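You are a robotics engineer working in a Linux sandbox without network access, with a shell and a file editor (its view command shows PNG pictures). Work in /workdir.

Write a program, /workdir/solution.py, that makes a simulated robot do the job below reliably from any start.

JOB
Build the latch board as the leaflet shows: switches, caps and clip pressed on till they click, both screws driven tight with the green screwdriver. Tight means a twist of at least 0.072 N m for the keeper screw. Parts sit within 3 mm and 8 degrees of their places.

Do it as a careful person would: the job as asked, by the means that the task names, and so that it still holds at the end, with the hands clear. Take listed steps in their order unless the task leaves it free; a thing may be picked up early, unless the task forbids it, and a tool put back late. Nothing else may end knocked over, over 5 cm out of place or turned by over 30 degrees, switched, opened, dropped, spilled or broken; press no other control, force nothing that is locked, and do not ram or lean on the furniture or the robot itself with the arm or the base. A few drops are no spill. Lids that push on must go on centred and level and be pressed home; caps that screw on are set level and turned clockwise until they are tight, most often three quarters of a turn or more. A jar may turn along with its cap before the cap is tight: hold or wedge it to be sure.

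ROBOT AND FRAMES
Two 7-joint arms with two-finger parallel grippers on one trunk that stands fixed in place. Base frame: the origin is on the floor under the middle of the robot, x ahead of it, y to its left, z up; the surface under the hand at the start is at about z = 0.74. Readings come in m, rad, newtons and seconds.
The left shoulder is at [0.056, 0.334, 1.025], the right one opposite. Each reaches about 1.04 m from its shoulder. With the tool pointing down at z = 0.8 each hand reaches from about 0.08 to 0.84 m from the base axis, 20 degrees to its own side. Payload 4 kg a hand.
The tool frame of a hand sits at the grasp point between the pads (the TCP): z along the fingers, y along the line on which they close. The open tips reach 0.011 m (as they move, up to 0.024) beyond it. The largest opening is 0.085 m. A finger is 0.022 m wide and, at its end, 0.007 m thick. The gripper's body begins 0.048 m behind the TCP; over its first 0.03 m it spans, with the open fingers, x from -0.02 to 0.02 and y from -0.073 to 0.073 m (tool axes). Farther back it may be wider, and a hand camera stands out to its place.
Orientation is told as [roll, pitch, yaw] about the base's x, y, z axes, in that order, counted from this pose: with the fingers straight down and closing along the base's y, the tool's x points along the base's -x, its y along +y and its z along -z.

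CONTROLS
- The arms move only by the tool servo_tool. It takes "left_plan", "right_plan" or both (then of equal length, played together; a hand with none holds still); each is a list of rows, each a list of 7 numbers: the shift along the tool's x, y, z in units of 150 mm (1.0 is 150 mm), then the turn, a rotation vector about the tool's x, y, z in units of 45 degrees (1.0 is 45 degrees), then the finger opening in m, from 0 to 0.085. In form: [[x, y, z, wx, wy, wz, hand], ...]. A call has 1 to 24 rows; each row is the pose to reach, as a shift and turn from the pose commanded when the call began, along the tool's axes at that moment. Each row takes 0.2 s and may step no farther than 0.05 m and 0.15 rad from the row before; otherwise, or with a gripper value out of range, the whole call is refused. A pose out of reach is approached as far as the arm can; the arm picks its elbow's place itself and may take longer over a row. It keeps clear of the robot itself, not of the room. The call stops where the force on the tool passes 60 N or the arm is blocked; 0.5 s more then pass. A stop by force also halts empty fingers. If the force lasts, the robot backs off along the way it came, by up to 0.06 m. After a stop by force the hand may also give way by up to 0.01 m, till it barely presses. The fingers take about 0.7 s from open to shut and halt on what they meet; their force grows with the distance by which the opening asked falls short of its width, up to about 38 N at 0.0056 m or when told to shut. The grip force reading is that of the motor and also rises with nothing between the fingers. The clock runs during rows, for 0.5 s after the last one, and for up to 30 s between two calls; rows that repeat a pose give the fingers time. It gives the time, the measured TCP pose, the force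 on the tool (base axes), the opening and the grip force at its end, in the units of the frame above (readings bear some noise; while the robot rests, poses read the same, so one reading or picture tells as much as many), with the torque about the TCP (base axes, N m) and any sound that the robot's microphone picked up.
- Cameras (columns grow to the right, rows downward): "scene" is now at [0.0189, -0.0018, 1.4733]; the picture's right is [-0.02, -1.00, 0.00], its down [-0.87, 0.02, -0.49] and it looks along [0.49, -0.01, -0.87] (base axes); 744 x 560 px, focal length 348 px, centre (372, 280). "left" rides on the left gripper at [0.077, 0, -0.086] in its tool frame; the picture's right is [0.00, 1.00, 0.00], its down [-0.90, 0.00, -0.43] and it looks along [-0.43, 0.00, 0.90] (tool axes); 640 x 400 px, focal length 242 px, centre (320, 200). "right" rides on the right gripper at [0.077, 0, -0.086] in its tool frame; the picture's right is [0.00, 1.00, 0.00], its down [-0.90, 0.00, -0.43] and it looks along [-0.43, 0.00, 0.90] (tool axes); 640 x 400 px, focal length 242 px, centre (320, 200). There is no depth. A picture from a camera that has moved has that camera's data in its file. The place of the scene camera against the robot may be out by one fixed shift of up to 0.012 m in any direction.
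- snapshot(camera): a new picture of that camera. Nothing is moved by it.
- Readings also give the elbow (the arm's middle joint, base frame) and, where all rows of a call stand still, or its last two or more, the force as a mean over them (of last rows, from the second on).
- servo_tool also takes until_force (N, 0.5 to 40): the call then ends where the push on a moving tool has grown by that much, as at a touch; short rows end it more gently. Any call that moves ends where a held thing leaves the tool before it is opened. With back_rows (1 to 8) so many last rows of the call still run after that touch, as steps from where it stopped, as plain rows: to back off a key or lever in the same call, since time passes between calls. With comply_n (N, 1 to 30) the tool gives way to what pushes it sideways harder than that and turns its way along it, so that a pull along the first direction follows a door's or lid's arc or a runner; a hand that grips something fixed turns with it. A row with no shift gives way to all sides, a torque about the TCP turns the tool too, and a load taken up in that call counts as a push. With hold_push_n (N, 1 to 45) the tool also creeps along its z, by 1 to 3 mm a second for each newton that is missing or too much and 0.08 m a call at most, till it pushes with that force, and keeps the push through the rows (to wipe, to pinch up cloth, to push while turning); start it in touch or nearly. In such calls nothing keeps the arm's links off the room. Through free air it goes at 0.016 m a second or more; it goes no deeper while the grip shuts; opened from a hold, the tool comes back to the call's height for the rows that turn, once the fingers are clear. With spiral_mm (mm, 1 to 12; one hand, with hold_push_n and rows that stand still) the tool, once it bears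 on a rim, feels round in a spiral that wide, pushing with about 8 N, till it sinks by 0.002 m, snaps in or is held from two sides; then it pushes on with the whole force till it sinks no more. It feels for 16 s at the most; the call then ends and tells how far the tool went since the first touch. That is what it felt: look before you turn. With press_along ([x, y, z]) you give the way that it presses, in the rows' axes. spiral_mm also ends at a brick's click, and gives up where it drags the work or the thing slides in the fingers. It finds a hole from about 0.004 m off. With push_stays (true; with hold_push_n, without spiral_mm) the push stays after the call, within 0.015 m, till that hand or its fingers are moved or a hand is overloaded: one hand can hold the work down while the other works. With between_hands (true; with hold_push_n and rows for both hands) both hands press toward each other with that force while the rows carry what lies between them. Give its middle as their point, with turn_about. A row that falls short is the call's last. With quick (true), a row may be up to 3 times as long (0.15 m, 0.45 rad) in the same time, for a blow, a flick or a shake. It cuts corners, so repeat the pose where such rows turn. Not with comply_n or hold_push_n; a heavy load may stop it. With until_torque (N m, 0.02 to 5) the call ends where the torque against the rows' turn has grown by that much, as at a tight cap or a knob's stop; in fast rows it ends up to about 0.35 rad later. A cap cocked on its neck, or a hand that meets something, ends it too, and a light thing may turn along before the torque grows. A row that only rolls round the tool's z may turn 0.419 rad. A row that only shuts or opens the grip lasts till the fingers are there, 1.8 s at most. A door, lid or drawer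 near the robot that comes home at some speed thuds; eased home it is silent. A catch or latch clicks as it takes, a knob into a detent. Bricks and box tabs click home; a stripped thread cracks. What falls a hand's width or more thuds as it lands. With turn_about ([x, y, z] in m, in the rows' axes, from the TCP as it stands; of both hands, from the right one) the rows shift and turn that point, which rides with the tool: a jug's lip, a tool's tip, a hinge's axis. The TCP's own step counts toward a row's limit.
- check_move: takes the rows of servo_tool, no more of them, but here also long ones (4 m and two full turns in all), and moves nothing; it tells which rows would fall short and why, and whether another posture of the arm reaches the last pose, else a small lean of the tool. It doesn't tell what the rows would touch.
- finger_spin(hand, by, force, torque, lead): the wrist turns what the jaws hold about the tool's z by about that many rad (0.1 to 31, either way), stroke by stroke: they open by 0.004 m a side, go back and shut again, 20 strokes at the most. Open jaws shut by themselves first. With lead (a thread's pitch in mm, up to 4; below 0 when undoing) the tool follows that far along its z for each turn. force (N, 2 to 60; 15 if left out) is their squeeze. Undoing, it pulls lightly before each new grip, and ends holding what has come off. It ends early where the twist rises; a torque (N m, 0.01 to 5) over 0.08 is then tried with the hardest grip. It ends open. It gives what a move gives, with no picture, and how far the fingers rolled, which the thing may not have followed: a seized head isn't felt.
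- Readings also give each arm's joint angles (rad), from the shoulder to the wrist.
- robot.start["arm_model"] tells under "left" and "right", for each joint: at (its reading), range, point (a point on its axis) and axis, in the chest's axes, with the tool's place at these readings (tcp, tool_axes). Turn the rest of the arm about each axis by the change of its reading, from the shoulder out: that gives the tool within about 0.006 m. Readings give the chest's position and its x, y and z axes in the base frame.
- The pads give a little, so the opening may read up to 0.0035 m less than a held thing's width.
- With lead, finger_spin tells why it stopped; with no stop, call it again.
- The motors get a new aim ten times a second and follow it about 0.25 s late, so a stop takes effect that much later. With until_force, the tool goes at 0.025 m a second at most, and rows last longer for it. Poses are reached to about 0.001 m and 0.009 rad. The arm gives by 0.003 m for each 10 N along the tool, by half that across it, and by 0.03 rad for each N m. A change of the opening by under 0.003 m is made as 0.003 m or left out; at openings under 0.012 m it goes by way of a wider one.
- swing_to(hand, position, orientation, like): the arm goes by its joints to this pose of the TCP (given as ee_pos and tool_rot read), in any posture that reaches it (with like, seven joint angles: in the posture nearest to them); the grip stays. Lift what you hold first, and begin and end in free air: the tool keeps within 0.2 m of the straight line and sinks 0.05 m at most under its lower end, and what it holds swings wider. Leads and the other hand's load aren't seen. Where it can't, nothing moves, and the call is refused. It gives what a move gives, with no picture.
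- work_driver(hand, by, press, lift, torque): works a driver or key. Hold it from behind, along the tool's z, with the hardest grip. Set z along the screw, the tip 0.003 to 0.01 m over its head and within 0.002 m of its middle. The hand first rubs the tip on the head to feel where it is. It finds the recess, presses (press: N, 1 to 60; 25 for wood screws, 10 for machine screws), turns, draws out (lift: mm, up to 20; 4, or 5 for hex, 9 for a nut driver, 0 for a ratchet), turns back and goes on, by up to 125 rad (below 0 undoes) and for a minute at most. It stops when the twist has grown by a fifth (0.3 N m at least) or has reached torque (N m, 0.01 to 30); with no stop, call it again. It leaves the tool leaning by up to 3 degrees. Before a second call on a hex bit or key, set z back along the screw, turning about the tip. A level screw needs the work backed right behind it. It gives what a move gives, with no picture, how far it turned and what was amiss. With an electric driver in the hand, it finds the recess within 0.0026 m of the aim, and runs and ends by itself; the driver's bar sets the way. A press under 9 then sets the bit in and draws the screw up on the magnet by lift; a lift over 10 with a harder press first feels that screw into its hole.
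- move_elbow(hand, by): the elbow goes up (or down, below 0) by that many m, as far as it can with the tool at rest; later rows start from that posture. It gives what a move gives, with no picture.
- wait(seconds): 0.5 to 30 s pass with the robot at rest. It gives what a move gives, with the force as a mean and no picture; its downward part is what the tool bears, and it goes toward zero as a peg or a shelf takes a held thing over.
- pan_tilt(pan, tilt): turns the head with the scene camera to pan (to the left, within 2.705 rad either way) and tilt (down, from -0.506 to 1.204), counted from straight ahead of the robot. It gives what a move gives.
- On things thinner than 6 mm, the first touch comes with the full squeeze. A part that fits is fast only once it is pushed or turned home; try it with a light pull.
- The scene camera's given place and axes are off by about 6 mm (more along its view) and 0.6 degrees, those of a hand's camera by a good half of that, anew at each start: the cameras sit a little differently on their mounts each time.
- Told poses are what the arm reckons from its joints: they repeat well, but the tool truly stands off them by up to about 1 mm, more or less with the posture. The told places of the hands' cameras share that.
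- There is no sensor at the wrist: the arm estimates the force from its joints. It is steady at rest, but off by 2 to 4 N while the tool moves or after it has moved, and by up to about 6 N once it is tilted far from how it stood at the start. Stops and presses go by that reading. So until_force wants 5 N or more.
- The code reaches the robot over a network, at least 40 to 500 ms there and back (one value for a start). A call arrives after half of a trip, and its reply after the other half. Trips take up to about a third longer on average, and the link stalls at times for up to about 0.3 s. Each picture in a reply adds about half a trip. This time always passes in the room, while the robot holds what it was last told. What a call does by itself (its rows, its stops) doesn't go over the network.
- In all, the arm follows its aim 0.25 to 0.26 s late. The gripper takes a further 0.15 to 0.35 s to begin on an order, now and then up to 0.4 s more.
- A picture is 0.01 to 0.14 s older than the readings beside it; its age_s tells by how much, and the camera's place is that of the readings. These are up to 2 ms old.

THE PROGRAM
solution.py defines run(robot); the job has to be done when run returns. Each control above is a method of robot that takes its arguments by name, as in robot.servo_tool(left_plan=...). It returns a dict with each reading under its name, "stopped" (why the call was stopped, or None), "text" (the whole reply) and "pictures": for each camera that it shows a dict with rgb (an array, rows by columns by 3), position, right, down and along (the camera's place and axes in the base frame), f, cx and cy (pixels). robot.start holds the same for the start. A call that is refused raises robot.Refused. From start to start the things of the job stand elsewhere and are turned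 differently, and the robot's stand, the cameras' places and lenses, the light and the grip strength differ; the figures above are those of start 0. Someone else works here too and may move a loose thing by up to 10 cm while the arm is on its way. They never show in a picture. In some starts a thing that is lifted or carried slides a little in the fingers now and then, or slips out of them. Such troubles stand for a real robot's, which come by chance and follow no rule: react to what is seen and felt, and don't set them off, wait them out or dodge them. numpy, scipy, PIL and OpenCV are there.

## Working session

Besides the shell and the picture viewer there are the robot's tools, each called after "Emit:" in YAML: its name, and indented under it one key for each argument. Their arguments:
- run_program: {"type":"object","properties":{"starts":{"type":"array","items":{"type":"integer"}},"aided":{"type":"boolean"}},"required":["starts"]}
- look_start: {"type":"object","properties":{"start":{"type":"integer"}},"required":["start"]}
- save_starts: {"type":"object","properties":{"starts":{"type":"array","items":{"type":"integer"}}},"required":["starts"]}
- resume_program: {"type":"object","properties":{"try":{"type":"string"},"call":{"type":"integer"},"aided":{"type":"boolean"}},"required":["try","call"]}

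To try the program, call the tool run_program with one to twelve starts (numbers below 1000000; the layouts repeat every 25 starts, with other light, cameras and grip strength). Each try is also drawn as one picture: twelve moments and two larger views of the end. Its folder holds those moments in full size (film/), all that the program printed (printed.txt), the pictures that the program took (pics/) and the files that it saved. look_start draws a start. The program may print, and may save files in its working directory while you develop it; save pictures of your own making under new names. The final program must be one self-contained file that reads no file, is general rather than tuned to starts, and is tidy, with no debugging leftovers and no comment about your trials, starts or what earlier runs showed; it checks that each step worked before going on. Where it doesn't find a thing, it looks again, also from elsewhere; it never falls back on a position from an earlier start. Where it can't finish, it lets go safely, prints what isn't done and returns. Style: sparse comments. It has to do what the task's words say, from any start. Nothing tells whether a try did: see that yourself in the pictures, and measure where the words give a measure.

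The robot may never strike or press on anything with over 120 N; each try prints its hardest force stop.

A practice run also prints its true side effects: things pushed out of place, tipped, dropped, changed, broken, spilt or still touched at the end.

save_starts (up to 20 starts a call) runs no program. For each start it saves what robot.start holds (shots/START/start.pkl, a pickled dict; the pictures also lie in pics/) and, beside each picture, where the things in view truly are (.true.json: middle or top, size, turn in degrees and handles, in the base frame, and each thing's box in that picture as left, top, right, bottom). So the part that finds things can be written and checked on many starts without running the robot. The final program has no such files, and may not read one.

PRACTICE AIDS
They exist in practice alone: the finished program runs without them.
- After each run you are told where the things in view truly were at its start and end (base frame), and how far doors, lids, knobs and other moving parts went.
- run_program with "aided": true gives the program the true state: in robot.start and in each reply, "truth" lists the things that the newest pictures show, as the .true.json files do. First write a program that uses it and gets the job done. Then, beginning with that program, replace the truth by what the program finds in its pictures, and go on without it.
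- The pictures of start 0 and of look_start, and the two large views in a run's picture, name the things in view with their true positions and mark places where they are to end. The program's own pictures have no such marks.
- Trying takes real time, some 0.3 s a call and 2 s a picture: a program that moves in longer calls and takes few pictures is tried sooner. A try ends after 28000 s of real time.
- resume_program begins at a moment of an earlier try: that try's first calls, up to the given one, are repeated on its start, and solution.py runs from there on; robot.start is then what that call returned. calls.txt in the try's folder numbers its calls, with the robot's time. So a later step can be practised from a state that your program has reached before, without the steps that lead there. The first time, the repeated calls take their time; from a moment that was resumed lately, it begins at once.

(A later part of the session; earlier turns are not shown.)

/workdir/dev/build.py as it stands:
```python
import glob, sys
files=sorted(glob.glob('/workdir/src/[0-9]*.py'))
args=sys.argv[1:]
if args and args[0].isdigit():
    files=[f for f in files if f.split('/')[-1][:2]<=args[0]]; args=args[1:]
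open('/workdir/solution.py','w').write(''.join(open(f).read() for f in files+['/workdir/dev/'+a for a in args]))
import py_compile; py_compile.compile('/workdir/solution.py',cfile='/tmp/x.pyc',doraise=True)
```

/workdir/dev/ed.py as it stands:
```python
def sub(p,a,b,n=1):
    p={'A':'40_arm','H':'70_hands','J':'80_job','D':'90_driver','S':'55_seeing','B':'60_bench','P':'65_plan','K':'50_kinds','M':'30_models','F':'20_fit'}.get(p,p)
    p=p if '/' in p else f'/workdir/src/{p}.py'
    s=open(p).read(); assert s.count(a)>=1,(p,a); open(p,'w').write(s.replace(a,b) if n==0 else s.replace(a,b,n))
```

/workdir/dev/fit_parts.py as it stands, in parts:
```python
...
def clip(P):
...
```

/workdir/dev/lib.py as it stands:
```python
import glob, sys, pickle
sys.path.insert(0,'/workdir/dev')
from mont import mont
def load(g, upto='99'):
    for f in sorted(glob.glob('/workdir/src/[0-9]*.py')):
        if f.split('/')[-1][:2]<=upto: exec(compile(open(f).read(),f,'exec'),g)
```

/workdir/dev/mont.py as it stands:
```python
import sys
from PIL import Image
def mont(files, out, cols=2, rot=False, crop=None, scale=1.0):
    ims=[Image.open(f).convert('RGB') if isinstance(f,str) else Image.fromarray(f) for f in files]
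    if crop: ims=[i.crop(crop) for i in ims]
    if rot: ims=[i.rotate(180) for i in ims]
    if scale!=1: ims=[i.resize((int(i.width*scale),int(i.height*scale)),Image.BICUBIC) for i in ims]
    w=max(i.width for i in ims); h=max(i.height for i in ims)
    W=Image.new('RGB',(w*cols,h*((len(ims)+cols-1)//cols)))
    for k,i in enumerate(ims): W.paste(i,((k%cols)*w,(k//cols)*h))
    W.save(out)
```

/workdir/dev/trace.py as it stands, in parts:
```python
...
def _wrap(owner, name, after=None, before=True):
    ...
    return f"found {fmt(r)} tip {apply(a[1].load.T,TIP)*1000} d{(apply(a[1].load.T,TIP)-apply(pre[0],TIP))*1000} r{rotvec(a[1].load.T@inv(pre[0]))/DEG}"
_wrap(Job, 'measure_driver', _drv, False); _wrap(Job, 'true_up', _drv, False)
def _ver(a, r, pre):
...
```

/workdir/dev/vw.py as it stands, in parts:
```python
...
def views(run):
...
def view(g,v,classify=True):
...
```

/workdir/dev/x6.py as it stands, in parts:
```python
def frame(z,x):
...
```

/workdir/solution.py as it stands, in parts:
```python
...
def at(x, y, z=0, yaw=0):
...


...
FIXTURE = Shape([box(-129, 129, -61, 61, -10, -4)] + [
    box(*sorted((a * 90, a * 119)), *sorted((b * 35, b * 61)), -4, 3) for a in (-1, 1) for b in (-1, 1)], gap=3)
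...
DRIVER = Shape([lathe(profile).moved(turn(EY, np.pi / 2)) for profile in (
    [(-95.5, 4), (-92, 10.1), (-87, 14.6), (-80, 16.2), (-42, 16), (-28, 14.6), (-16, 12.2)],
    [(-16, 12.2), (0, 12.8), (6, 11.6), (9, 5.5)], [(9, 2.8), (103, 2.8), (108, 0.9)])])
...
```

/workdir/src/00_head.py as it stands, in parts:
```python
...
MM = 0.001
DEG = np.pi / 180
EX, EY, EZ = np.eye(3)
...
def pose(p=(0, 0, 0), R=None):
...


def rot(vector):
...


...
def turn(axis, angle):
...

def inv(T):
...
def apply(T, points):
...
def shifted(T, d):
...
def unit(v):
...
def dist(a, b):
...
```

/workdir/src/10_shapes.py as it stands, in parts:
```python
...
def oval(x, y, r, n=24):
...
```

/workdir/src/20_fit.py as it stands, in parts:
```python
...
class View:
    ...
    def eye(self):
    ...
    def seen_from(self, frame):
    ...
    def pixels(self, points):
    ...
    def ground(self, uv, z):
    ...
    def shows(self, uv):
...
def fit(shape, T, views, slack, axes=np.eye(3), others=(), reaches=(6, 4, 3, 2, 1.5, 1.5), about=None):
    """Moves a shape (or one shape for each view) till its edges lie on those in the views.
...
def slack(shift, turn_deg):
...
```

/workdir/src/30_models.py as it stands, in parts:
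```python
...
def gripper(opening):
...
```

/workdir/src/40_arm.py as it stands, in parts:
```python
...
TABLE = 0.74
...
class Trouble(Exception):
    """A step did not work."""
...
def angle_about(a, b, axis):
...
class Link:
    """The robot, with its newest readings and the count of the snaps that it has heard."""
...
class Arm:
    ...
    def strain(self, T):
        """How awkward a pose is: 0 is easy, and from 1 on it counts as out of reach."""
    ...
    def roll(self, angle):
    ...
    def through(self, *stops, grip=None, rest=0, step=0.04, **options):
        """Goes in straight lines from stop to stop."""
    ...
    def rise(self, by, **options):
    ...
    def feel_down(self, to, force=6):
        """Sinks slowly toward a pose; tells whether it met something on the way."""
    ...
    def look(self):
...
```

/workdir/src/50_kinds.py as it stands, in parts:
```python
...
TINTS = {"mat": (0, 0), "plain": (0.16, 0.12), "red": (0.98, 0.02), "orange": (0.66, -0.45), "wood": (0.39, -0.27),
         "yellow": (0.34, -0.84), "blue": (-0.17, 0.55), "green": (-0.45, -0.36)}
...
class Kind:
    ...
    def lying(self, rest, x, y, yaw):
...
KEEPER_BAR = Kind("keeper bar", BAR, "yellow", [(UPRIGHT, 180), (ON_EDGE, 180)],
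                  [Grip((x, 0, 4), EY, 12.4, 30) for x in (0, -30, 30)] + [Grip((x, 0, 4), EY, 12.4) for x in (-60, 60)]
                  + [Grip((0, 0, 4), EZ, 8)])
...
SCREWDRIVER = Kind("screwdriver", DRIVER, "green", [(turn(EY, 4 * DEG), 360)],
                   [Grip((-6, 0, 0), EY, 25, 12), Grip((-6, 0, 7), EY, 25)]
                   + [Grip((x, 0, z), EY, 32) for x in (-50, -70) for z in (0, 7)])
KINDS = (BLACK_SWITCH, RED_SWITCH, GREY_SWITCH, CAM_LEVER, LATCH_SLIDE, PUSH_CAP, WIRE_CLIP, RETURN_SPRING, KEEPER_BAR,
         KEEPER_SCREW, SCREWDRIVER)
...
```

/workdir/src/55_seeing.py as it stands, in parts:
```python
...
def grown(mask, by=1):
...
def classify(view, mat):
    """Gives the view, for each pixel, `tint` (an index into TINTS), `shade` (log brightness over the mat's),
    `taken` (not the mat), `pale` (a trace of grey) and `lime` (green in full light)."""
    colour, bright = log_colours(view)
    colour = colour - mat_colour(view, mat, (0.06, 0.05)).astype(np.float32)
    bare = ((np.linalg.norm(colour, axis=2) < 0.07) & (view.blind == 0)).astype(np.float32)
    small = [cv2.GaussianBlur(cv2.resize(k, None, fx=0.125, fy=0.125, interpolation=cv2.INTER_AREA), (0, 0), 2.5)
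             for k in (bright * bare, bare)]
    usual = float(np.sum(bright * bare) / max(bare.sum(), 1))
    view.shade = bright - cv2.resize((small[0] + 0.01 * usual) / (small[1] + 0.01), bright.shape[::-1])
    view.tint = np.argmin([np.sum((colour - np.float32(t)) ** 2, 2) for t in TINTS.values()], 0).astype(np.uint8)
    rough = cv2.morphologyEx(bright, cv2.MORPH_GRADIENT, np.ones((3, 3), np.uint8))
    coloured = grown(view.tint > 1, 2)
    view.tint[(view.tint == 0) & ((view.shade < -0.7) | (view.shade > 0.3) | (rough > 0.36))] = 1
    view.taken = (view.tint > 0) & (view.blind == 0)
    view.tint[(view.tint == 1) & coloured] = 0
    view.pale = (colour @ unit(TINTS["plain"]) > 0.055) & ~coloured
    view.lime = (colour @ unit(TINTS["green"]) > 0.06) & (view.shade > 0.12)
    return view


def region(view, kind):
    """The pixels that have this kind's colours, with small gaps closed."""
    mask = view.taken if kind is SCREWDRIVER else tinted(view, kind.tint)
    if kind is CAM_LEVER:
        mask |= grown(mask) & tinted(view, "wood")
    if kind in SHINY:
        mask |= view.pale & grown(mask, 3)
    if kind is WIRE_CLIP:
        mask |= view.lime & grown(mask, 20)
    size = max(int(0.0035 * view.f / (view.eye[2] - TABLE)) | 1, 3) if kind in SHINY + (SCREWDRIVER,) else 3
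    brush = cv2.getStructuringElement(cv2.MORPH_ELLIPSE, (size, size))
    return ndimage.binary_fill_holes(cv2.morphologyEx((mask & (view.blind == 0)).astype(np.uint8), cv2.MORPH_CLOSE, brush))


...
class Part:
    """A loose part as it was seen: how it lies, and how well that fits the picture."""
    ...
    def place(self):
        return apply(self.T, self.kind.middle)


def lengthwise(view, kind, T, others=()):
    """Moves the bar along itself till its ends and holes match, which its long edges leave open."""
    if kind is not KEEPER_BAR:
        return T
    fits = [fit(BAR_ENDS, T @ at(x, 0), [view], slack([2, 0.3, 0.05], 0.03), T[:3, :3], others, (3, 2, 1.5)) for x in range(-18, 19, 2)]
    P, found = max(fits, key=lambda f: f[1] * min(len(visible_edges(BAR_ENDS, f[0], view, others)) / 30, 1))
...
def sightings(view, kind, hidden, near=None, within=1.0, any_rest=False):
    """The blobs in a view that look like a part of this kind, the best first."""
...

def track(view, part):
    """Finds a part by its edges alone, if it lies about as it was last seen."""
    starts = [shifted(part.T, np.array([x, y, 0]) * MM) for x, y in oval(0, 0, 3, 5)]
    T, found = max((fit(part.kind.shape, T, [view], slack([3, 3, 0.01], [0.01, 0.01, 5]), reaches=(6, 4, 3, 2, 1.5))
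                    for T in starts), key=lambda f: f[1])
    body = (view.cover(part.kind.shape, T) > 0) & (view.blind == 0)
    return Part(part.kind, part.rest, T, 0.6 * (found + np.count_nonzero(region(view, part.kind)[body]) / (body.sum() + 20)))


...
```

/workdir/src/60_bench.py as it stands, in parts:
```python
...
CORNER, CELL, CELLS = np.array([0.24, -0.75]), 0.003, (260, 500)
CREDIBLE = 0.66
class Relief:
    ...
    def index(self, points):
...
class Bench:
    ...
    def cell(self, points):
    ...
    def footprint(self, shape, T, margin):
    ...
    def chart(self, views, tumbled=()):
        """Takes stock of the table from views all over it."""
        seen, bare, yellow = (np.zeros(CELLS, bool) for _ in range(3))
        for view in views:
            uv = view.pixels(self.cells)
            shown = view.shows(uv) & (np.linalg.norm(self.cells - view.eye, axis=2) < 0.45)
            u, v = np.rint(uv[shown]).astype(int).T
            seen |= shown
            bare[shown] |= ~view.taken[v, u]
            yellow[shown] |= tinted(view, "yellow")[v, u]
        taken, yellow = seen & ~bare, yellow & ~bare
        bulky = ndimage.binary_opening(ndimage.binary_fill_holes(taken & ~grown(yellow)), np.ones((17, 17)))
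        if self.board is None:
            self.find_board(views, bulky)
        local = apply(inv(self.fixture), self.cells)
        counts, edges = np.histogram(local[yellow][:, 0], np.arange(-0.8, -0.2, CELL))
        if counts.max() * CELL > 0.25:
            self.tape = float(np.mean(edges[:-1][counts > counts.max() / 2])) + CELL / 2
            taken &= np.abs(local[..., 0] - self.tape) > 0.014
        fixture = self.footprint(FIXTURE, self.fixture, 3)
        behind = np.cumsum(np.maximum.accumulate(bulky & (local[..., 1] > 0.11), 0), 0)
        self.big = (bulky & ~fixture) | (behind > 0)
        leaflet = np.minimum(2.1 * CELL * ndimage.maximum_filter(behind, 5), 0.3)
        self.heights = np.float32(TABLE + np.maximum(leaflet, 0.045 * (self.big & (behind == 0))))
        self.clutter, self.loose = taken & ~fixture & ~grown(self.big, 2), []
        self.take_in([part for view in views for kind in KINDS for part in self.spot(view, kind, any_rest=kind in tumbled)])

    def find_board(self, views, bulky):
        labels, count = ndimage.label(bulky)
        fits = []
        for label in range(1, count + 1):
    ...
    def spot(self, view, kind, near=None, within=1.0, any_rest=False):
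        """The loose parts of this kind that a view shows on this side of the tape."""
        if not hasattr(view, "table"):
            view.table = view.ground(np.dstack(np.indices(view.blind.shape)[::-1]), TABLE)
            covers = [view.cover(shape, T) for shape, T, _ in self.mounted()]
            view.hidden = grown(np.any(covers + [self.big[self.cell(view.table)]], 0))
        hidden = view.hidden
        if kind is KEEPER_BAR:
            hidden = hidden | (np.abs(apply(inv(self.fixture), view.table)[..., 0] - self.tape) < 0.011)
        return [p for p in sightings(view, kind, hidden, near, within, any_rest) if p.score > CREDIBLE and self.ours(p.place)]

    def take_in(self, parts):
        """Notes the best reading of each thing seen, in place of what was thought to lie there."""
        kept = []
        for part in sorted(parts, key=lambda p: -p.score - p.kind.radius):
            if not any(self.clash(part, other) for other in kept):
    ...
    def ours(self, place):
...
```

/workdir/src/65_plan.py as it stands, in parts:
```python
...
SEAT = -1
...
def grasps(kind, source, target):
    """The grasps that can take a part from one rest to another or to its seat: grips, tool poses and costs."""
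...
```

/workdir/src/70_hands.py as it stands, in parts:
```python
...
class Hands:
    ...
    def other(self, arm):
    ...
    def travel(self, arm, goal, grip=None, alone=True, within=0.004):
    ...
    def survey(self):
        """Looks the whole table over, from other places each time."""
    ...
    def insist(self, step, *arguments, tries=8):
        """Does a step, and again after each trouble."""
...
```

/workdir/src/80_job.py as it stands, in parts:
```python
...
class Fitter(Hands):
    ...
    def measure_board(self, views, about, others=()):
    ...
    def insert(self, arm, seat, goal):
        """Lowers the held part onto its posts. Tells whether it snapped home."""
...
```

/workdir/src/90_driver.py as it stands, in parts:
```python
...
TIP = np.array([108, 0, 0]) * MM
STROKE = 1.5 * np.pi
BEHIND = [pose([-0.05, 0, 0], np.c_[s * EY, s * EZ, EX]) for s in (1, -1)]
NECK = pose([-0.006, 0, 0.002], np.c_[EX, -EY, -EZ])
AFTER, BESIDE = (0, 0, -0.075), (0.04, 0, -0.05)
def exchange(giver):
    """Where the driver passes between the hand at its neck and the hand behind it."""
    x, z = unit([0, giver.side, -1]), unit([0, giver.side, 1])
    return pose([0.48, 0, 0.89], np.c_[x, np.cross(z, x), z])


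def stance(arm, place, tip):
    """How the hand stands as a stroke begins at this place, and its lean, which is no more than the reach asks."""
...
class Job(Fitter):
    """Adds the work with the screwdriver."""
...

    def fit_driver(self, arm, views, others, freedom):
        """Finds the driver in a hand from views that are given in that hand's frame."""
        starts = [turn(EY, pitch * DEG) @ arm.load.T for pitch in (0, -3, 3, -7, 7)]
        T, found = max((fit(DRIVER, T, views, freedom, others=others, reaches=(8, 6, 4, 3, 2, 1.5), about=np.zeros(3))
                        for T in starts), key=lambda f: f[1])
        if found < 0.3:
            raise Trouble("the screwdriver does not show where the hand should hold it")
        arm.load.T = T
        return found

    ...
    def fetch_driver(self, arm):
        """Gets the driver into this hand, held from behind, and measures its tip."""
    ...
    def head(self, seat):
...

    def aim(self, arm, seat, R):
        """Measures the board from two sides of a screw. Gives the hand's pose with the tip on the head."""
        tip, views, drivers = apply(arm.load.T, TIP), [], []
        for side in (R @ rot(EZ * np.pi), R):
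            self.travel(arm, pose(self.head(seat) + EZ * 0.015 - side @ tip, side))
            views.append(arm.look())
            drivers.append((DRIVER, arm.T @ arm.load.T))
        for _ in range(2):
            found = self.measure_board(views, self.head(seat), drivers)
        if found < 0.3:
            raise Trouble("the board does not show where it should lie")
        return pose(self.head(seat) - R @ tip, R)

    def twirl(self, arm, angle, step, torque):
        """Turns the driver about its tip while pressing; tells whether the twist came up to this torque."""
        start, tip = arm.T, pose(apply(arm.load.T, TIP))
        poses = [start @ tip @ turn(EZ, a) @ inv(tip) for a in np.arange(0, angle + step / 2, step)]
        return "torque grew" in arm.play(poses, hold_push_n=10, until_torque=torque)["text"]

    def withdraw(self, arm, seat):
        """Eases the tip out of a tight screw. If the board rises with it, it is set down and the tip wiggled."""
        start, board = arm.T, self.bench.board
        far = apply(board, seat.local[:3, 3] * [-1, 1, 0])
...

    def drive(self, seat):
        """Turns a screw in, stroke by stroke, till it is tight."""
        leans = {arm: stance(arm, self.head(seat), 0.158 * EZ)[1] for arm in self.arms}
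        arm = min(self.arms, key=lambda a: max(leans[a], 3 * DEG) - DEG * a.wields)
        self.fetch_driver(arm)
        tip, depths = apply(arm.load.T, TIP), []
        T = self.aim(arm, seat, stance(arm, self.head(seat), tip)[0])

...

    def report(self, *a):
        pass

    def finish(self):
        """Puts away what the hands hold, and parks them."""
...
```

View /tmp/a.png

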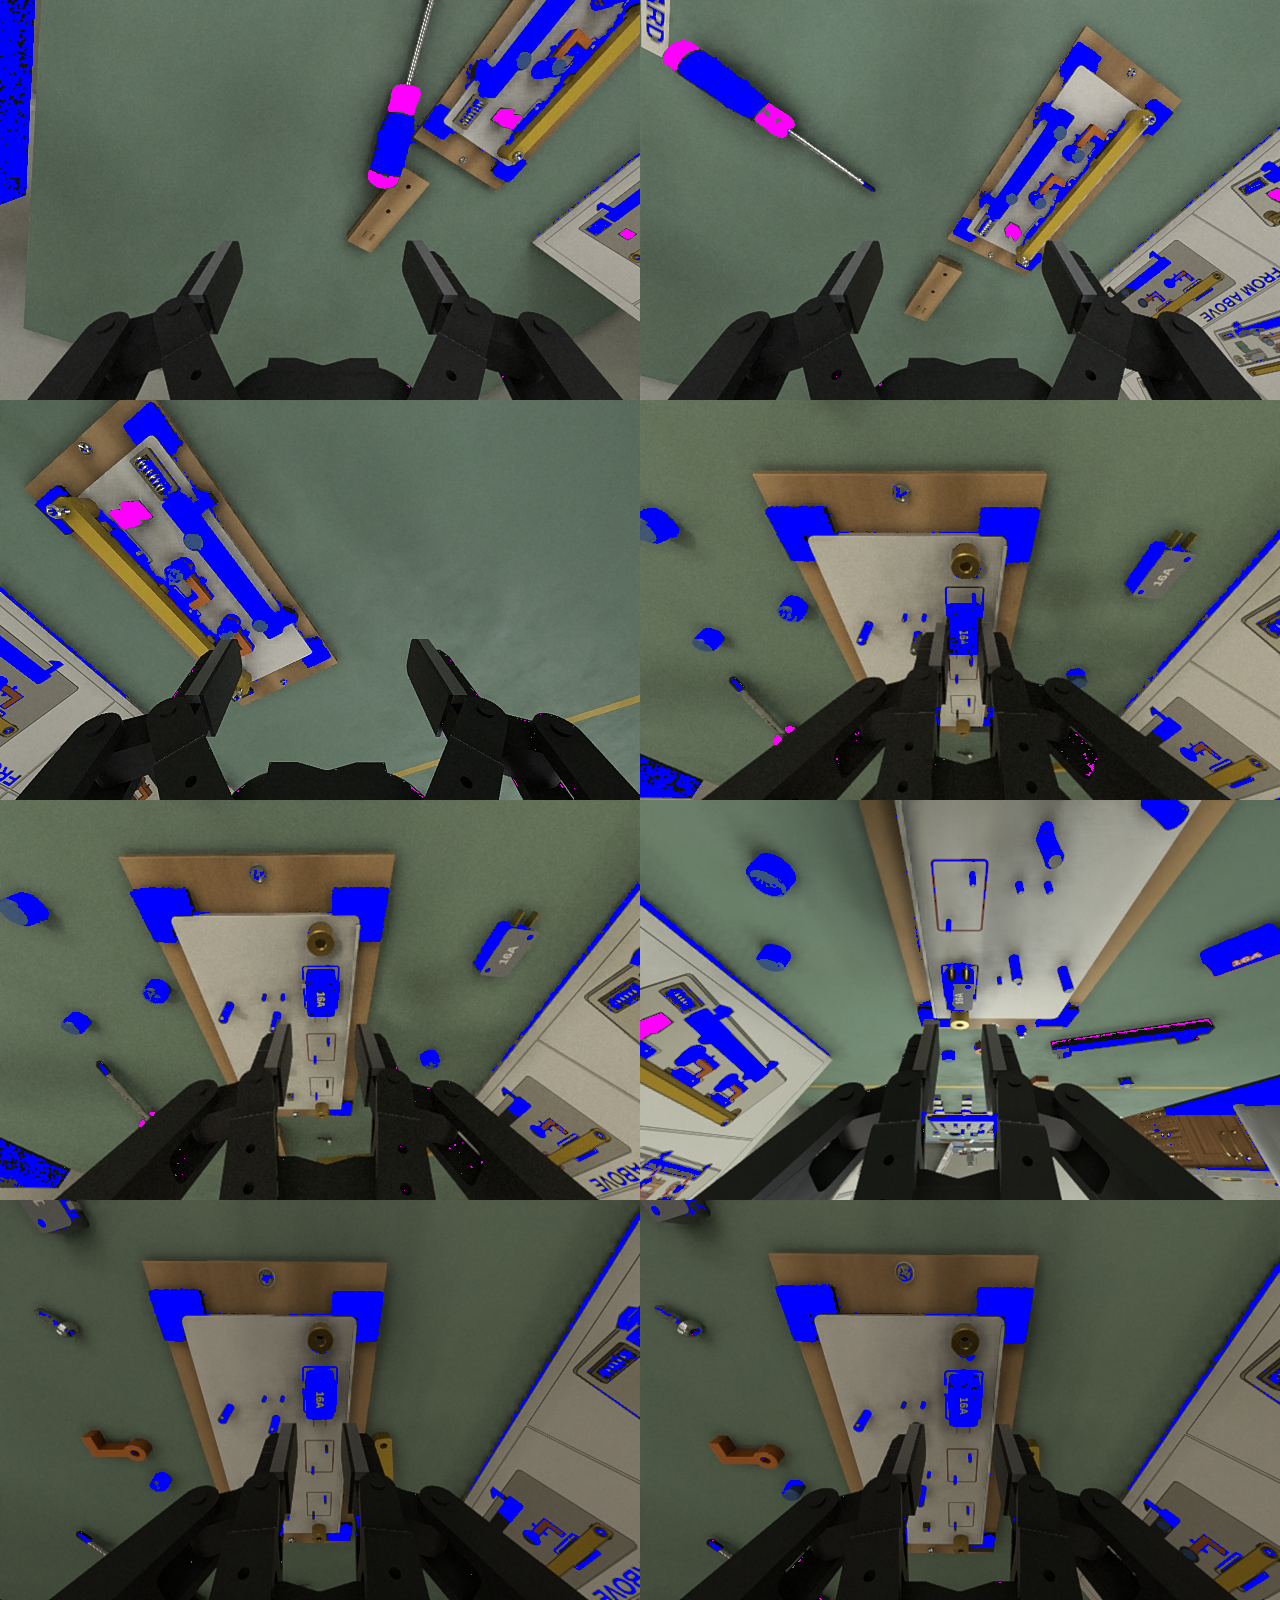

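```bash
cd /workdir && python - <<'E'
import sys; sys.path.insert(0,'dev')
from ed import sub
sub('S','''    `taken` (not the mat), `pale` (a trace of grey) and `lime` (green in full light)."""''','''    `taken` (not the mat), `pale` (a trace of grey) and `green` (how much greener than the mat)."""''')
sub('S','''    view.lime = (colour @ unit(TINTS["green"]) > 0.06) & (view.shade > 0.12)
''','''    view.green = colour @ unit(TINTS["green"])
''')
sub('S','''        mask |= view.lime & grown(mask, 20)''','''        mask |= (view.green > 0.06) & (view.shade > 0.12) & grown(mask, 20)''')
sub('S','''def track(view, part):
    """Finds a part by its edges alone, if it lies about as it was last seen."""
    starts = [shifted(part.T, np.array([x, y, 0]) * MM) for x, y in oval(0, 0, 3, 5)]
    T, found = max((fit(part.kind.shape, T, [view], slack([3, 3, 0.01], [0.01, 0.01, 5]), reaches=(6, 4, 3, 2, 1.5))
                    for T in starts), key=lambda f: f[1])
''','''def driver_sightings(view, hidden):
    """The screwdriver, told by its two green ends with the dark grip between them. It may lie on other things."""
    green = ndimage.binary_opening((view.green > 0.15) & ~hidden & (view.blind == 0))
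    labels, count = ndimage.label(grown(green, 2))
    blobs = sorted((np.argwhere(green & (labels == k + 1))[:, ::-1] for k in range(count)), key=len)[-6:]
    dark, found = (view.green < 0) & (view.shade < 0), []
    for ends in itertools.permutations([blob.mean(0) for blob in blobs], 2):
        back, front = view.ground(ends, TABLE + 0.022)
        u, v = np.rint(np.linspace(*ends, 20)[4:-4]).astype(int).T
        if 0.06 < dist(back, front) < 0.125 and dark[v, u].mean() > 0.6:
            for lift in (0, 0.01, 0.02, 0.03):
                back, front = view.ground(ends, TABLE + 0.02 + lift)
                T = SCREWDRIVER.lying(0, 0, 0, np.arctan2(*(front - back)[1::-1]))
                T = shifted(T, np.r_[((back + front) / 2 - apply(T, -45 * MM * EX))[:2], lift])
                part = track(view, Part(SCREWDRIVER, 0, T, 0))
                part.score -= 0.05 * (lift > 0)
                found.append(part)
    return sorted(found, key=lambda s: -s.score)[:1]


def track(view, part):
    """Finds a part by its edges alone, if it lies about as it was last seen."""
    starts = [shifted(part.T, np.array([x, y, 0]) * MM) for x, y in oval(0, 0, 3, 5)]
    freedom, axes = slack([3, 3, 0.01], [0.01, 0.01, 5]), np.eye(3)
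    if part.kind is SCREWDRIVER and part.propped:
        freedom, axes = slack(3, [0.01, 3, 5]), part.T[:3, :3]
    T, found = max((fit(part.kind.shape, T, [view], freedom, axes, reaches=(6, 4, 3, 2, 1.5)) for T in starts),
                   key=lambda f: f[1])
''')
sub('S','''        return apply(self.T, self.kind.middle)

''','''        return apply(self.T, self.kind.middle)

    @property
    def propped(self):
        """Whether it lies on something other than the table."""
        return np.abs(self.T[2] - self.kind.lying(self.rest, 0, 0, 0)[2]) @ [0.1, 0.1, 0.1, 1] > MM

''')
sub('B','''            view.hidden = grown(np.any(covers + [self.big[self.cell(view.table)]], 0))
        hidden = view.hidden
        if kind is KEEPER_BAR:
            hidden = hidden | (np.abs(apply(inv(self.fixture), view.table)[..., 0] - self.tape) < 0.011)
        return [p for p in sightings(view, kind, hidden, near, within, any_rest) if p.score > CREDIBLE and self.ours(p.place)]
''','''            view.hidden = grown(np.any(covers + [self.big[self.cell(view.table)]], 0))
        hidden = view.hidden
        if kind is KEEPER_BAR:
            hidden = hidden | (np.abs(apply(inv(self.fixture), view.table)[..., 0] - self.tape) < 0.011)
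        if kind is SCREWDRIVER:
            parts = driver_sightings(view, self.big[self.cell(view.table)])
        else:
            parts = sightings(view, kind, hidden, near, within, any_rest)
        return [p for p in parts if p.score > CREDIBLE and self.ours(p.place)]
''')
E
cat > /tmp/t2.py <<'E'
import sys,time; sys.path.insert(0,'/workdir/dev')
from lib import load; from vw import *
load(globals())
np.set_printoptions(precision=1,suppress=True,linewidth=200)
for run in sys.argv[1:]:
    V=views(run); res=[]; t0=time.time(); cnt=0
    for n in sorted(V):
        v=V[n]
        if v['load'] and v['load'][0]=='screwdriver': continue
        if n>800: break
        tr=[t for t in v['truth'] or [] if 'screwdriver' in t['name']]
        if v['mat'] is None: v['mat']=(-0.13,-0.19)
        w=view(globals(),v)
        vis=False
        if tr:
            t=tr[0]; c=np.array(t['centre']); a=t['yaw']*DEG
            if c[2]>0.8: continue
            h=np.array(t['handles'][0]); d=unit((c-h)*[1,1,0]); pts=np.array([h-0.04*d,h+0.05*d])
            vis=w.shows(w.pixels(pts)).all() and dist(h,w.eye)<0.45
        if not vis and n%4: continue
        p=driver_sightings(w,np.zeros(w.blind.shape,bool)); cnt+=1
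        if p and tr:
            p=p[0]; e=(apply(p.T,np.array([-0.05,0,0]))-h)*1000
            res.append(f"{n}{'' if vis else '?'}:{p.score:.2f}{'P' if p.propped else ''} {np.array([e@d,e@np.cross(EZ,d),e[2]])} a{np.arccos(np.clip(unit(p.T[:3,0]*[1,1,0])@d,-1,1))/DEG:.0f}")
        elif p: res.append(f"{n}: FALSE {p[0].score:.2f}")
        elif vis: res.append(f"{n}: miss")
    print(run,f"{(time.time()-t0)/cnt:.2f}s",'; '.join(res))
E
OMP_NUM_THREADS=1 python /tmp/t2.py 024_start4 024_start7 & OMP_NUM_THREADS=1 python /tmp/t2.py 024_start1 021_start6 021_start0; wait
```

```text
024_start4 0.56s 35:0.80 [-0.3 -0.   1.4] a0; 37:0.80 [-1.  -0.4  1.4] a1; 43:0.85 [ 0.6 -1.   1.4] a0; 45:0.86 [0.7 0.  1.4] a0; 56?:0.38 [367.  -99.9   1.4] a10; 360?:0.63 [-1.  -7.7  1.4] a7; 368: FALSE 0.84; 378:0.87 [ 1.3 -1.1  1.4] a0; 397:0.87 [ 0.  -0.3  1.4] a1; 400:0.83 [ 0.8 -0.2  1.4] a0; 440: FALSE 0.86; 463:0.89 [-1.3 -0.2 -0.6] a3; 465:0.85 [-0.9  0.2 -0.6] a3; 467:0.80 [-3.2  0.3 -0.6] a3; 496:0.85 [-0.5 -0.2  0.4] a4; 500:0.68 [-9.7  1.3  0.4] a6; 631:0.75 [-1.8  1.6  0.4] a3; 758:0.84 [ 0.4 -0.2  1.4] a1; 761:0.81 [-0.4  0.2  1.4] a0; 763:0.85 [-0.6 -0.   1.4] a1; 765:0.89 [-0.2 -0.2  1.4] a1; 768:0.85 [-0.1 -0.8  1.4] a1; 771:0.89 [ 0.1 -0.3  1.4] a2; 777:0.87 [-0.7 -0.6  1.4] a2
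024_start1 0.47s 32:0.80 [-1.2  1.8  1.4] a0; 40: FALSE 0.86; 42:0.81 [0.7 1.5 1.4] a1; 128?:0.41 [  45.1 -221.8    1.4] a127; 338:0.75 [-2.8 -5.7  1.4] a0; 354:0.90 [-0.9  0.   1.4] a0; 356:0.88 [-1.1  0.2  1.4] a1; 358:0.86 [-1.5 -0.2  1.4] a1; 362:0.88 [ 0.9 -0.5  1.4] a1; 384:0.74 [-3.1 -6.1  1.4] a0; 403:0.81 [-2.   1.6  1.4] a1; 405:0.93 [-2.5  1.3  1.4] a1; 407:0.81 [-2.1  0.4  1.4] a1; 440:0.90 [-0.8  0.6  1.4] a1; 444:0.80 [-0.9  0.8  1.4] a1; 670:0.78 [-0.8  0.3  1.4] a1; 673:0.75 [-7.7  0.4  1.4] a1; 684:0.87 [ 0.4 -0.1  1.4] a0
021_start6 0.43s 32:0.71 [-1.  -0.1  1.4] a2; 40: FALSE 0.75; 42:0.87 [ 0.4 -0.7  1.4] a0; 248:0.85 [-1.9 -1.7  1.4] a0; 320:0.88 [-1.8  0.6  1.4] a0; 323:0.84 [-0.5 -0.6  1.4] a1; 426:0.86 [-0.3 -1.4  1.4] a2; 439:0.82 [-1.1 -0.4  1.4] a0
021_start0 0.38s 21:0.84 [-0.4  0.4  1.4] a0; 32: FALSE 0.90; 40: FALSE 0.84; 42:0.86 [0.8 0.4 1.4] a0; 172:0.68 [ 0.2 -3.4  1.4] a4; 258:0.67 [-0.3 -1.9  1.4] a4; 264: FALSE 0.58; 316: FALSE 0.64; 350:0.84 [-1.2  0.7  1.4] a0; 353:0.86 [0.9 0.2 1.4] a1Traceback (most recent call last):
  File "/tmp/t2.py", line 13, in <module>
    w=view(globals(),v)
  File "/workdir/dev/vw.py", line 13, in view
    return g['classify'](w,v['mat']) if classify else w
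           ~~~~~~~~~~~~~^^^^^^^^^^^^
  File "/workdir/src/55_seeing.py", line 33, in classify
    colour = colour - mat_colour(view, mat, (0.06, 0.05)).astype(np.float32)
                      ^^^^^^^^^^^^^^^^^^^^^^^^^^^^^^^^^^^^^^^^^^
AttributeError: 'tuple' object has no attribute 'astype'
```

```bash
cd /workdir && python - <<'E'
import sys; sys.path.insert(0,'dev')
from ed import sub
sub('S','''    if part.kind is SCREWDRIVER and part.propped:
        freedom, axes = slack(3, [0.01, 3, 5]), part.T[:3, :3]
''','''    if part.kind is SCREWDRIVER:
        starts += [shifted(part.T, unit(part.T[:3, 0] * [1, 1, 0]) * x * MM) for x in (-12, -7, 7, 12)]
        if part.propped:
            freedom, axes = slack(3, [0.01, 3, 5]), part.T[:3, :3]
''')
sub('S','''            for lift in (0, 0.01, 0.02, 0.03):''','''            for lift in (0, 0.012, 0.027):''')
E
sed -i "s/v\['mat'\]=(-0.13,-0.19)/v['mat']=np.array((-0.13,-0.19))/" /tmp/t2.py
OMP_NUM_THREADS=1 python /tmp/t2.py 024_start4 & OMP_NUM_THREADS=1 python /tmp/t2.py 024_start7 024_start1 ; wait
```

```text
024_start4 0.57s 35:0.80 [-0.3 -0.   1.4] a0; 37:0.80 [-1.  -0.4  1.4] a1; 43:0.85 [ 0.6 -1.   1.4] a0; 45:0.86 [0.7 0.  1.4] a0; 56?:0.39 [ 372.1 -100.1    1.4] a12; 360?:0.63 [-1.  -7.7  1.4] a7; 368: FALSE 0.84; 378:0.87 [ 1.3 -1.1  1.4] a0; 397:0.87 [ 0.  -0.3  1.4] a1; 400:0.83 [ 0.9 -0.3  1.4] a0; 440: FALSE 0.86; 463:0.90 [-1.3 -0.2 -0.6] a3; 465:0.85 [-0.9  0.2 -0.6] a3; 467:0.82 [-1.6  0.6 -0.6] a4; 496:0.85 [-0.5 -0.2  0.4] a4; 500:0.68 [-0.4  0.9  0.4] a6; 631:0.79 [-1.4 -0.4  0.4] a3; 758:0.84 [ 0.4 -0.2  1.4] a1; 761:0.81 [-0.4  0.2  1.4] a0; 763:0.85 [-0.6 -0.   1.4] a1; 765:0.89 [-0.2 -0.2  1.4] a1; 768:0.85 [-0.1 -0.8  1.4] a1; 771:0.89 [ 0.1 -0.3  1.4] a2; 777:0.87 [-0.7 -0.6  1.4] a2
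024_start7 0.59s 21:0.78 [-0.1  1.3  1.4] a1; 32?:0.64P [-32.1  29.9  31.8] a4; 34: miss; 40:0.87 [-0.  -0.   1.4] a0; 42:0.83 [-0.   0.3  1.4] a1; 244: FALSE 0.35; 384:0.81 [-1.   0.7  1.4] a0; 387:0.85 [1.1 0.2 1.4] a1; 393:0.90 [-1.1  0.1  1.4] a0; 395:0.86 [0.  0.  1.4] a1; 510:0.81 [-0.6  0.1  1.4] a0; 520:0.92 [-0.7 -0.1  1.4] a1; 524:0.83 [-0.2 -0.2  1.4] a1; 682:0.87 [-0.3  0.2  1.4] a0
024_start1 0.49s 32:0.80 [-1.2  1.8  1.4] a0; 40: FALSE 0.86; 42:0.81 [0.7 1.5 1.4] a1; 128?:0.39 [  38.1 -233.1    1.4] a53; 338:0.75 [-2.8 -5.7  1.4] a0; 354:0.90 [-0.9  0.   1.4] a0; 356:0.88 [-1.1  0.2  1.4] a1; 358:0.86 [-1.5 -0.2  1.4] a1; 362:0.88 [ 0.9 -0.5  1.4] a1; 384:0.74 [-3.1 -6.1  1.4] a0; 403:0.81 [-2.   1.6  1.4] a1; 405:0.93 [-2.5  1.3  1.4] a1; 407:0.81 [-2.1  0.4  1.4] a1; 440:0.90 [-0.8  0.6  1.4] a1; 444:0.80 [-0.5  0.7  1.4] a2; 670:0.78 [-0.8  0.3  1.4] a1; 673:0.81 [0.5 0.1 1.4] a1; 684:0.87 [ 0.4 -0.1  1.4] a0
```

```bash
cd /workdir && cat > /tmp/t3.py <<'E'
import sys,time; sys.path.insert(0,'/workdir/dev')
from lib import load
load(globals())
import pickle,types
s=pickle.load(open('/workdir/shots/0/start.pkl','rb'))
link=Link(types.SimpleNamespace(start=s)); arms=[Arm(link,n) for n in ('left','right')]
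for bx in (0.645,0.695):
    for by in (0.07,0.02,-0.03,-0.13):
        print(bx,by,[[round(stance(a,np.array([bx+0.03,by+d,0.778]),0.158*EZ)[1]/DEG,1) for d in (0.094,-0.094)] for a in arms])
for p in ([0.48,0,0.89],[0.5,0,0.86],[0.51,0,0.85]):
  for g in arms:
    t=arms[g is arms[0]]
    D=exchange(g); D[:3,3]=p
    Gs=grasps(SCREWDRIVER,0,SEAT)[1]
    print(p,g.name,np.round(g.strain(D@Gs),2),np.round([t.strain(D@G) for G in BEHIND],2),np.round([g.strain(D@NECK@pose(BESIDE))],2), np.round([t.strain(D@G@pose(AFTER)) for G in BEHIND],2))
E
python /tmp/t3.py; python - <<'E'
import json,glob
for k in range(12):
    f=glob.glob(f'/workdir/runs/018_start{25+k}/*')
print(f)
E
```

```text
0.645 0.07 [[np.float64(0.0), np.float64(5.5)], [np.float64(14.5), np.float64(2.5)]]
0.645 0.02 [[np.float64(0.0), np.float64(8.5)], [np.float64(11.0), np.float64(0.0)]]
0.645 -0.03 [[np.float64(0.5), np.float64(12.0)], [np.float64(7.5), np.float64(0.0)]]
0.645 -0.13 [[np.float64(6.0), np.float64(19.0)], [np.float64(1.5), np.float64(0.0)]]
0.695 0.07 [[np.float64(2.5), np.float64(10.5)], [np.float64(19.0), np.float64(7.5)]]
0.695 0.02 [[np.float64(4.0), np.float64(13.5)], [np.float64(15.5), np.float64(5.5)]]
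0.695 -0.03 [[np.float64(6.0), np.float64(16.5)], [np.float64(12.5), np.float64(3.5)]]
0.695 -0.13 [[np.float64(11.0), np.float64(23.5)], [np.float64(7.0), np.float64(0.5)]]
[0.48, 0, 0.89] left [0.47 0.51 0.44 0.25 0.33] [0.68 0.21] [0.2] [0.83 0.  ]
[0.48, 0, 0.89] right [0.5  0.54 0.47 0.29 0.36] [0.18 0.69] [0.23] [0.   0.83]
[0.5, 0, 0.86] left [0.51 0.58 0.53 0.38 0.34] [0.58 0.27] [0.26] [0.73 0.  ]
[0.5, 0, 0.86] right [0.54 0.61 0.56 0.41 0.37] [0.24 0.59] [0.29] [0.   0.74]
[0.51, 0, 0.85] left [0.49 0.56 0.53 0.38 0.32] [0.56 0.27] [0.25] [0.71 0.  ]
[0.51, 0, 0.85] right [0.52 0.6  0.56 0.41 0.35] [0.23 0.57] [0.28] [0.   0.72]
['/workdir/runs/018_start36/film', '/workdir/runs/018_start36/calls.txt', '/workdir/runs/018_start36/solution.py', '/workdir/runs/018_start36/survey.pkl', '/workdir/runs/018_start36/printed.txt', '/workdir/runs/018_start36/pics', '/workdir/runs/018_start36/film.png']
```

```bash
cd /workdir && python - <<'E'
import sys; sys.path.insert(0,'dev')
from ed import sub
s=open('src/90_driver.py').read()
a=s.index('    def aim(self, arm, seat, R):'); b=s.index('    def twirl(')
s=s[:a]+'''    def aim(self, arm, seat, R):
        """Measures the board from two sides of a screw, and corrects the hand's camera by the difference."""
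        tip, views, drivers, heads = apply(arm.load.T, TIP), [], [], []
        for side in (R @ rot(EZ * np.pi), R):
            self.travel(arm, pose(self.head(seat) + EZ * 0.012 - side @ tip, side))
            views.append(arm.look())
            drivers.append((DRIVER, arm.T @ arm.load.T))
        for some in (views, views[1:]):
            if max(self.measure_board(some, self.head(seat), drivers) for _ in range(2)) < 0.3:
                raise Trouble("the board does not show where it should lie")
            heads.append(self.head(seat))
        arm.mount = pose(R=rot(np.cross((heads[1] - heads[0]) @ R, tip) / (tip @ tip))) @ arm.mount

    def line_up(self, arm, seat, R):
        """Measures the board and the tip afresh. Gives the hand's pose with the tip on the head."""
        view = arm.look()
        self.measure_board([view], self.head(seat), [(DRIVER, arm.T @ arm.load.T)])
        self.fit_driver(arm, [view.seen_from(arm.T)], [(gripper(arm.opening), np.eye(4))],
                        slack([0.01, 0.5, 1], [1, 0.01, 0.01]), (0,))
        return pose(self.head(seat) - R @ apply(arm.load.T, TIP), R)

'''+s[b:]
a=s.index('    def drive(self, seat):'); b=s.index('    def report(')
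s=s[:a]+'''    def wielder(self, seat):
        """The arm for a screw: the same for both, unless it would have to lean too far."""
        def lean(arm, x):
            return stance(arm, apply(self.bench.board, seat.local[:3, 3] * [x, 1, 1]), 0.162 * EZ)[1]
        arm = min(self.arms, key=lambda a: max(lean(a, 1), lean(a, -1)) - DEG * a.wields)
        return arm if lean(arm, 1) < MOST_LEAN + DEG * arm.wields else self.other(arm)

    def drive(self, seat):
        """Turns a screw in, stroke by stroke, till it is tight."""
        arm, heights = self.wielder(seat), []
        self.fetch_driver(arm)
        R = stance(arm, self.head(seat), apply(arm.load.T, TIP))[0]
        self.aim(arm, seat, R)
        while len(heights) < 3 or len(heights) < 13 and np.ptp(heights[-3:]) > 0.5 * MM:
            T = self.line_up(arm, seat, R)
            for _ in range(2):
                arm.through(shifted(T, EZ * 0.004), rest=2)
            arm.feel_down(shifted(T, -EZ * 0.012), 5)
            tight = self.twirl(arm, STROKE, 0.14, 0.3) and self.twirl(arm, 0.8, 0.08, 0.22)
            heights.append(arm.T[2, 3])
            depth = (self.head(seat) - apply(arm.T @ arm.load.T, TIP))[2]
            self.report(len(heights), apply(arm.T @ arm.load.T, TIP) - self.head(seat), tight)
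            if tight and depth > 3 * MM:
                return self.withdraw(arm, seat)
            arm.rise(0.004, step=MM)
            arm.rise(0.008 + max(depth, 0))
            arm.roll(0.4 - (angle_about(T[:3, 0], arm.T[:3, 0], T[:3, 2]) + 0.4) % (2 * np.pi))
        raise Trouble("the screw does not follow the screwdriver")

'''+s[b:]
open('src/90_driver.py','w').write(s)
sub('D','''    def fit_driver(self, arm, views, others, freedom):
        """Finds the driver in a hand from views that are given in that hand's frame."""
        starts = [turn(EY, pitch * DEG) @ arm.load.T for pitch in (0, -3, 3, -7, 7)]
''','''    def fit_driver(self, arm, views, others, freedom, pitches=(0, -3, 3, -7, 7)):
        """Finds the driver in a hand from views that are given in that hand's frame."""
        starts = [turn(EY, pitch * DEG) @ arm.load.T for pitch in pitches] + [arm.load.T @ at(x, 0) for x in (-5, 5)]
''')
sub('D','pose([0.48, 0, 0.89], np.c_','pose([0.5, 0, 0.86], np.c_')
sub('D','STROKE = 1.5 * np.pi\n','STROKE = 1.5 * np.pi\nMOST_LEAN = 15 * DEG\n')
sub('B','''        if self.board is None:
            self.find_board(views, bulky)
        local = apply(inv(self.fixture), self.cells)
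        counts, edges = np.histogram(local[yellow][:, 0], np.arange(-0.8, -0.2, CELL))
        if counts.max() * CELL > 0.25:
            self.tape = float(np.mean(edges[:-1][counts > counts.max() / 2])) + CELL / 2
            taken &= np.abs(local[..., 0] - self.tape) > 0.014
        fixture = self.footprint(FIXTURE, self.fixture, 3)
        behind = np.cumsum(np.maximum.accumulate(bulky & (local[..., 1] > 0.11), 0), 0)
        self.big = (bulky & ~fixture) | (behind > 0)
        leaflet = np.minimum(2.1 * CELL * ndimage.maximum_filter(behind, 5), 0.3)
        self.heights = np.float32(TABLE + np.maximum(leaflet, 0.045 * (self.big & (behind == 0))))
        self.clutter, self.loose = taken & ~fixture & ~grown(self.big, 2), []
        self.take_in([part for view in views for kind in KINDS for part in self.spot(view, kind, any_rest=kind in tumbled)])
''','''        if self.board is None:
            self.find_board(views, bulky)
            self.find_bounds(bulky, yellow)
        taken &= np.abs(apply(inv(self.fixture), self.cells)[..., 0] - self.tape) > 0.014
        self.clutter, self.loose = taken & ~self.footprint(FIXTURE, self.fixture, 3) & ~grown(self.big, 2), []
        self.take_in([part for view in views for kind in KINDS for part in self.spot(view, kind, any_rest=kind in tumbled)])

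    def find_bounds(self, bulky, yellow):
        """Notes the tape, the leaflet's stand and other big things."""
        local = apply(inv(self.fixture), self.cells)
        counts, edges = np.histogram(local[yellow][:, 0], np.arange(-0.8, -0.2, CELL))
        if counts.max() * CELL > 0.25:
            self.tape = float(np.mean(edges[:-1][counts > counts.max() / 2])) + CELL / 2
        behind = np.cumsum(np.maximum.accumulate(bulky & (local[..., 1] > 0.11), 0), 0)
        self.big = (bulky & ~self.footprint(FIXTURE, self.fixture, 3)) | (behind > 0)
        stand = np.minimum(2.1 * CELL * ndimage.maximum_filter(behind, 5), 0.3)
        self.heights = np.float32(TABLE + np.maximum(stand, 0.045 * (self.big & (behind == 0))))
''')
sub('/workdir/dev/trace.py',"_wrap(Job, 'true_up', _drv, False)","_wrap(Job, 'true_up', _drv, False); _wrap(Job, 'line_up', lambda a, r, pre: [0] if pre is None else f'tip {apply(a[1].load.T,TIP)*1000} head {a[0].head(a[2])*1000}', False)")
E
cat > dev/r1.py <<'E'


def _run(robot):
    job, seats = Job(robot), leaflet()
    for arm in job.arms: arm.rise(0.03)
    job.bench.seated = [(s.kind.shape, s.local) for s in seats]
    job.survey()
    job.insist(job.mark_driver)
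    for s in seats[-2:]: job.insist(job.drive, s)
    job.insist(job.return_driver)
    job.finish()
E
cat dev/trace.py dev/r1.py > dev/_t.py; python dev/build.py _t.py; grep -n "drive <\|drive  <" runs/024_start7/log.txt | head -2; sed -n 375,386p runs/024_start7/calls.txt | cut -c1-100; grep -m1 -A1 "latch board\|'board" runs/024_start7/printed.txt | cut -c1-200
```

```text
394: 384    764  drive  <screw -94,30>
413: 393    784  drive  <screw -94,30>
375 744.1 s servo_tool
376 745.3 s servo_tool
377 745.5 s snapshot
378 748.0 s servo_tool
379 749.2 s servo_tool
380 750.3 s servo_tool
381 755.0 s swing_to
382 758.2 s servo_tool
383 763.8 s servo_tool
384 764.1 s snapshot
385 769.2 s servo_tool
386 773.3 s servo_tool
```

```bash
cd /workdir && sed -n 378,395p runs/024_start7/log.txt | cut -c1-170; python - <<'E'
import sys; sys.path.insert(0,'dev')
from vw import *
for r in ('024_start7','024_start4','024_start1'):
    V=views(r); print(r,V[max(V)]['board'][:3,3])
E
```

```text
 374    742    . r 5 {'until_force': 6} [722.5 -93.7 785.6] F [4.8 4.8 2.3] Mz0.79 w8.8 
 374    742   = insert False
 377    745    = measure_board (pic377) found 0.575 d[-0.1 -0.1 -0.1] r[-0.  -0.   0.1]
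 377    745   = verify pic377 [0. 0. 0.] r[0. 0. 0.]
 377    745  = find (<screwdriver r0 [ 530.1 -109.3] yaw91 s0.85>)
 377    745  lose  <screwdriver r0 [ 530.1 -109.3] yaw91 s0.85>
 377    745   search  screwdriver [ 530.1 -109.3  754.2] (0.26 0.2 0.26)
 377    745    inspect  [ 530.1 -109.3  754.2] 0.26 ()
 378    748     . r 18  [ 601.9 -200.5  857.7] F [ 3.5  1.9 -0.6] Mz0.35 w14.7 the right upper arm leant on something, up to 25 N | stopped in row 7 (right hand): the arm
 378    748     regroup  R
 379    749      . r 1  [ 602.  -201.   857.7] F [ 3.6  2.  -0.8] Mz0.36 w14.7 the right upper arm leant on something, up to 8 N
 380    750      . r 3  [ 594.6 -196.4  864.5] F [4.  1.2 0.3] Mz0.49 w14.7 the right upper arm leant on something, up to 29 N | stopped in row 2 (right hand): the arm wa
 381    755      . r 0 {'hand': 'right', 'position': [0.48, -0.3, 1.02], 'orientation': [0, 0, 0], 'like': [-0.2, 0.45, -0.75, 1.45, 0.3, 1.45, 2.55]} [ 479.4 -300.1 1020
 384    764    = inspect pic384
 384    764   = search True
 384    764  = find (<screwdriver r0 [ 529.5 -113.8] yaw91 s0.73>)
 384    764  drive  <screw -94,30>
 384    764   fetch_driver  L
024_start7 [0.69365689 0.01935206 0.74955619]
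024_start4 [0.64311166 0.0208682  0.75066177]
024_start1 [ 0.64279947 -0.12986167  0.7486739 ]
```

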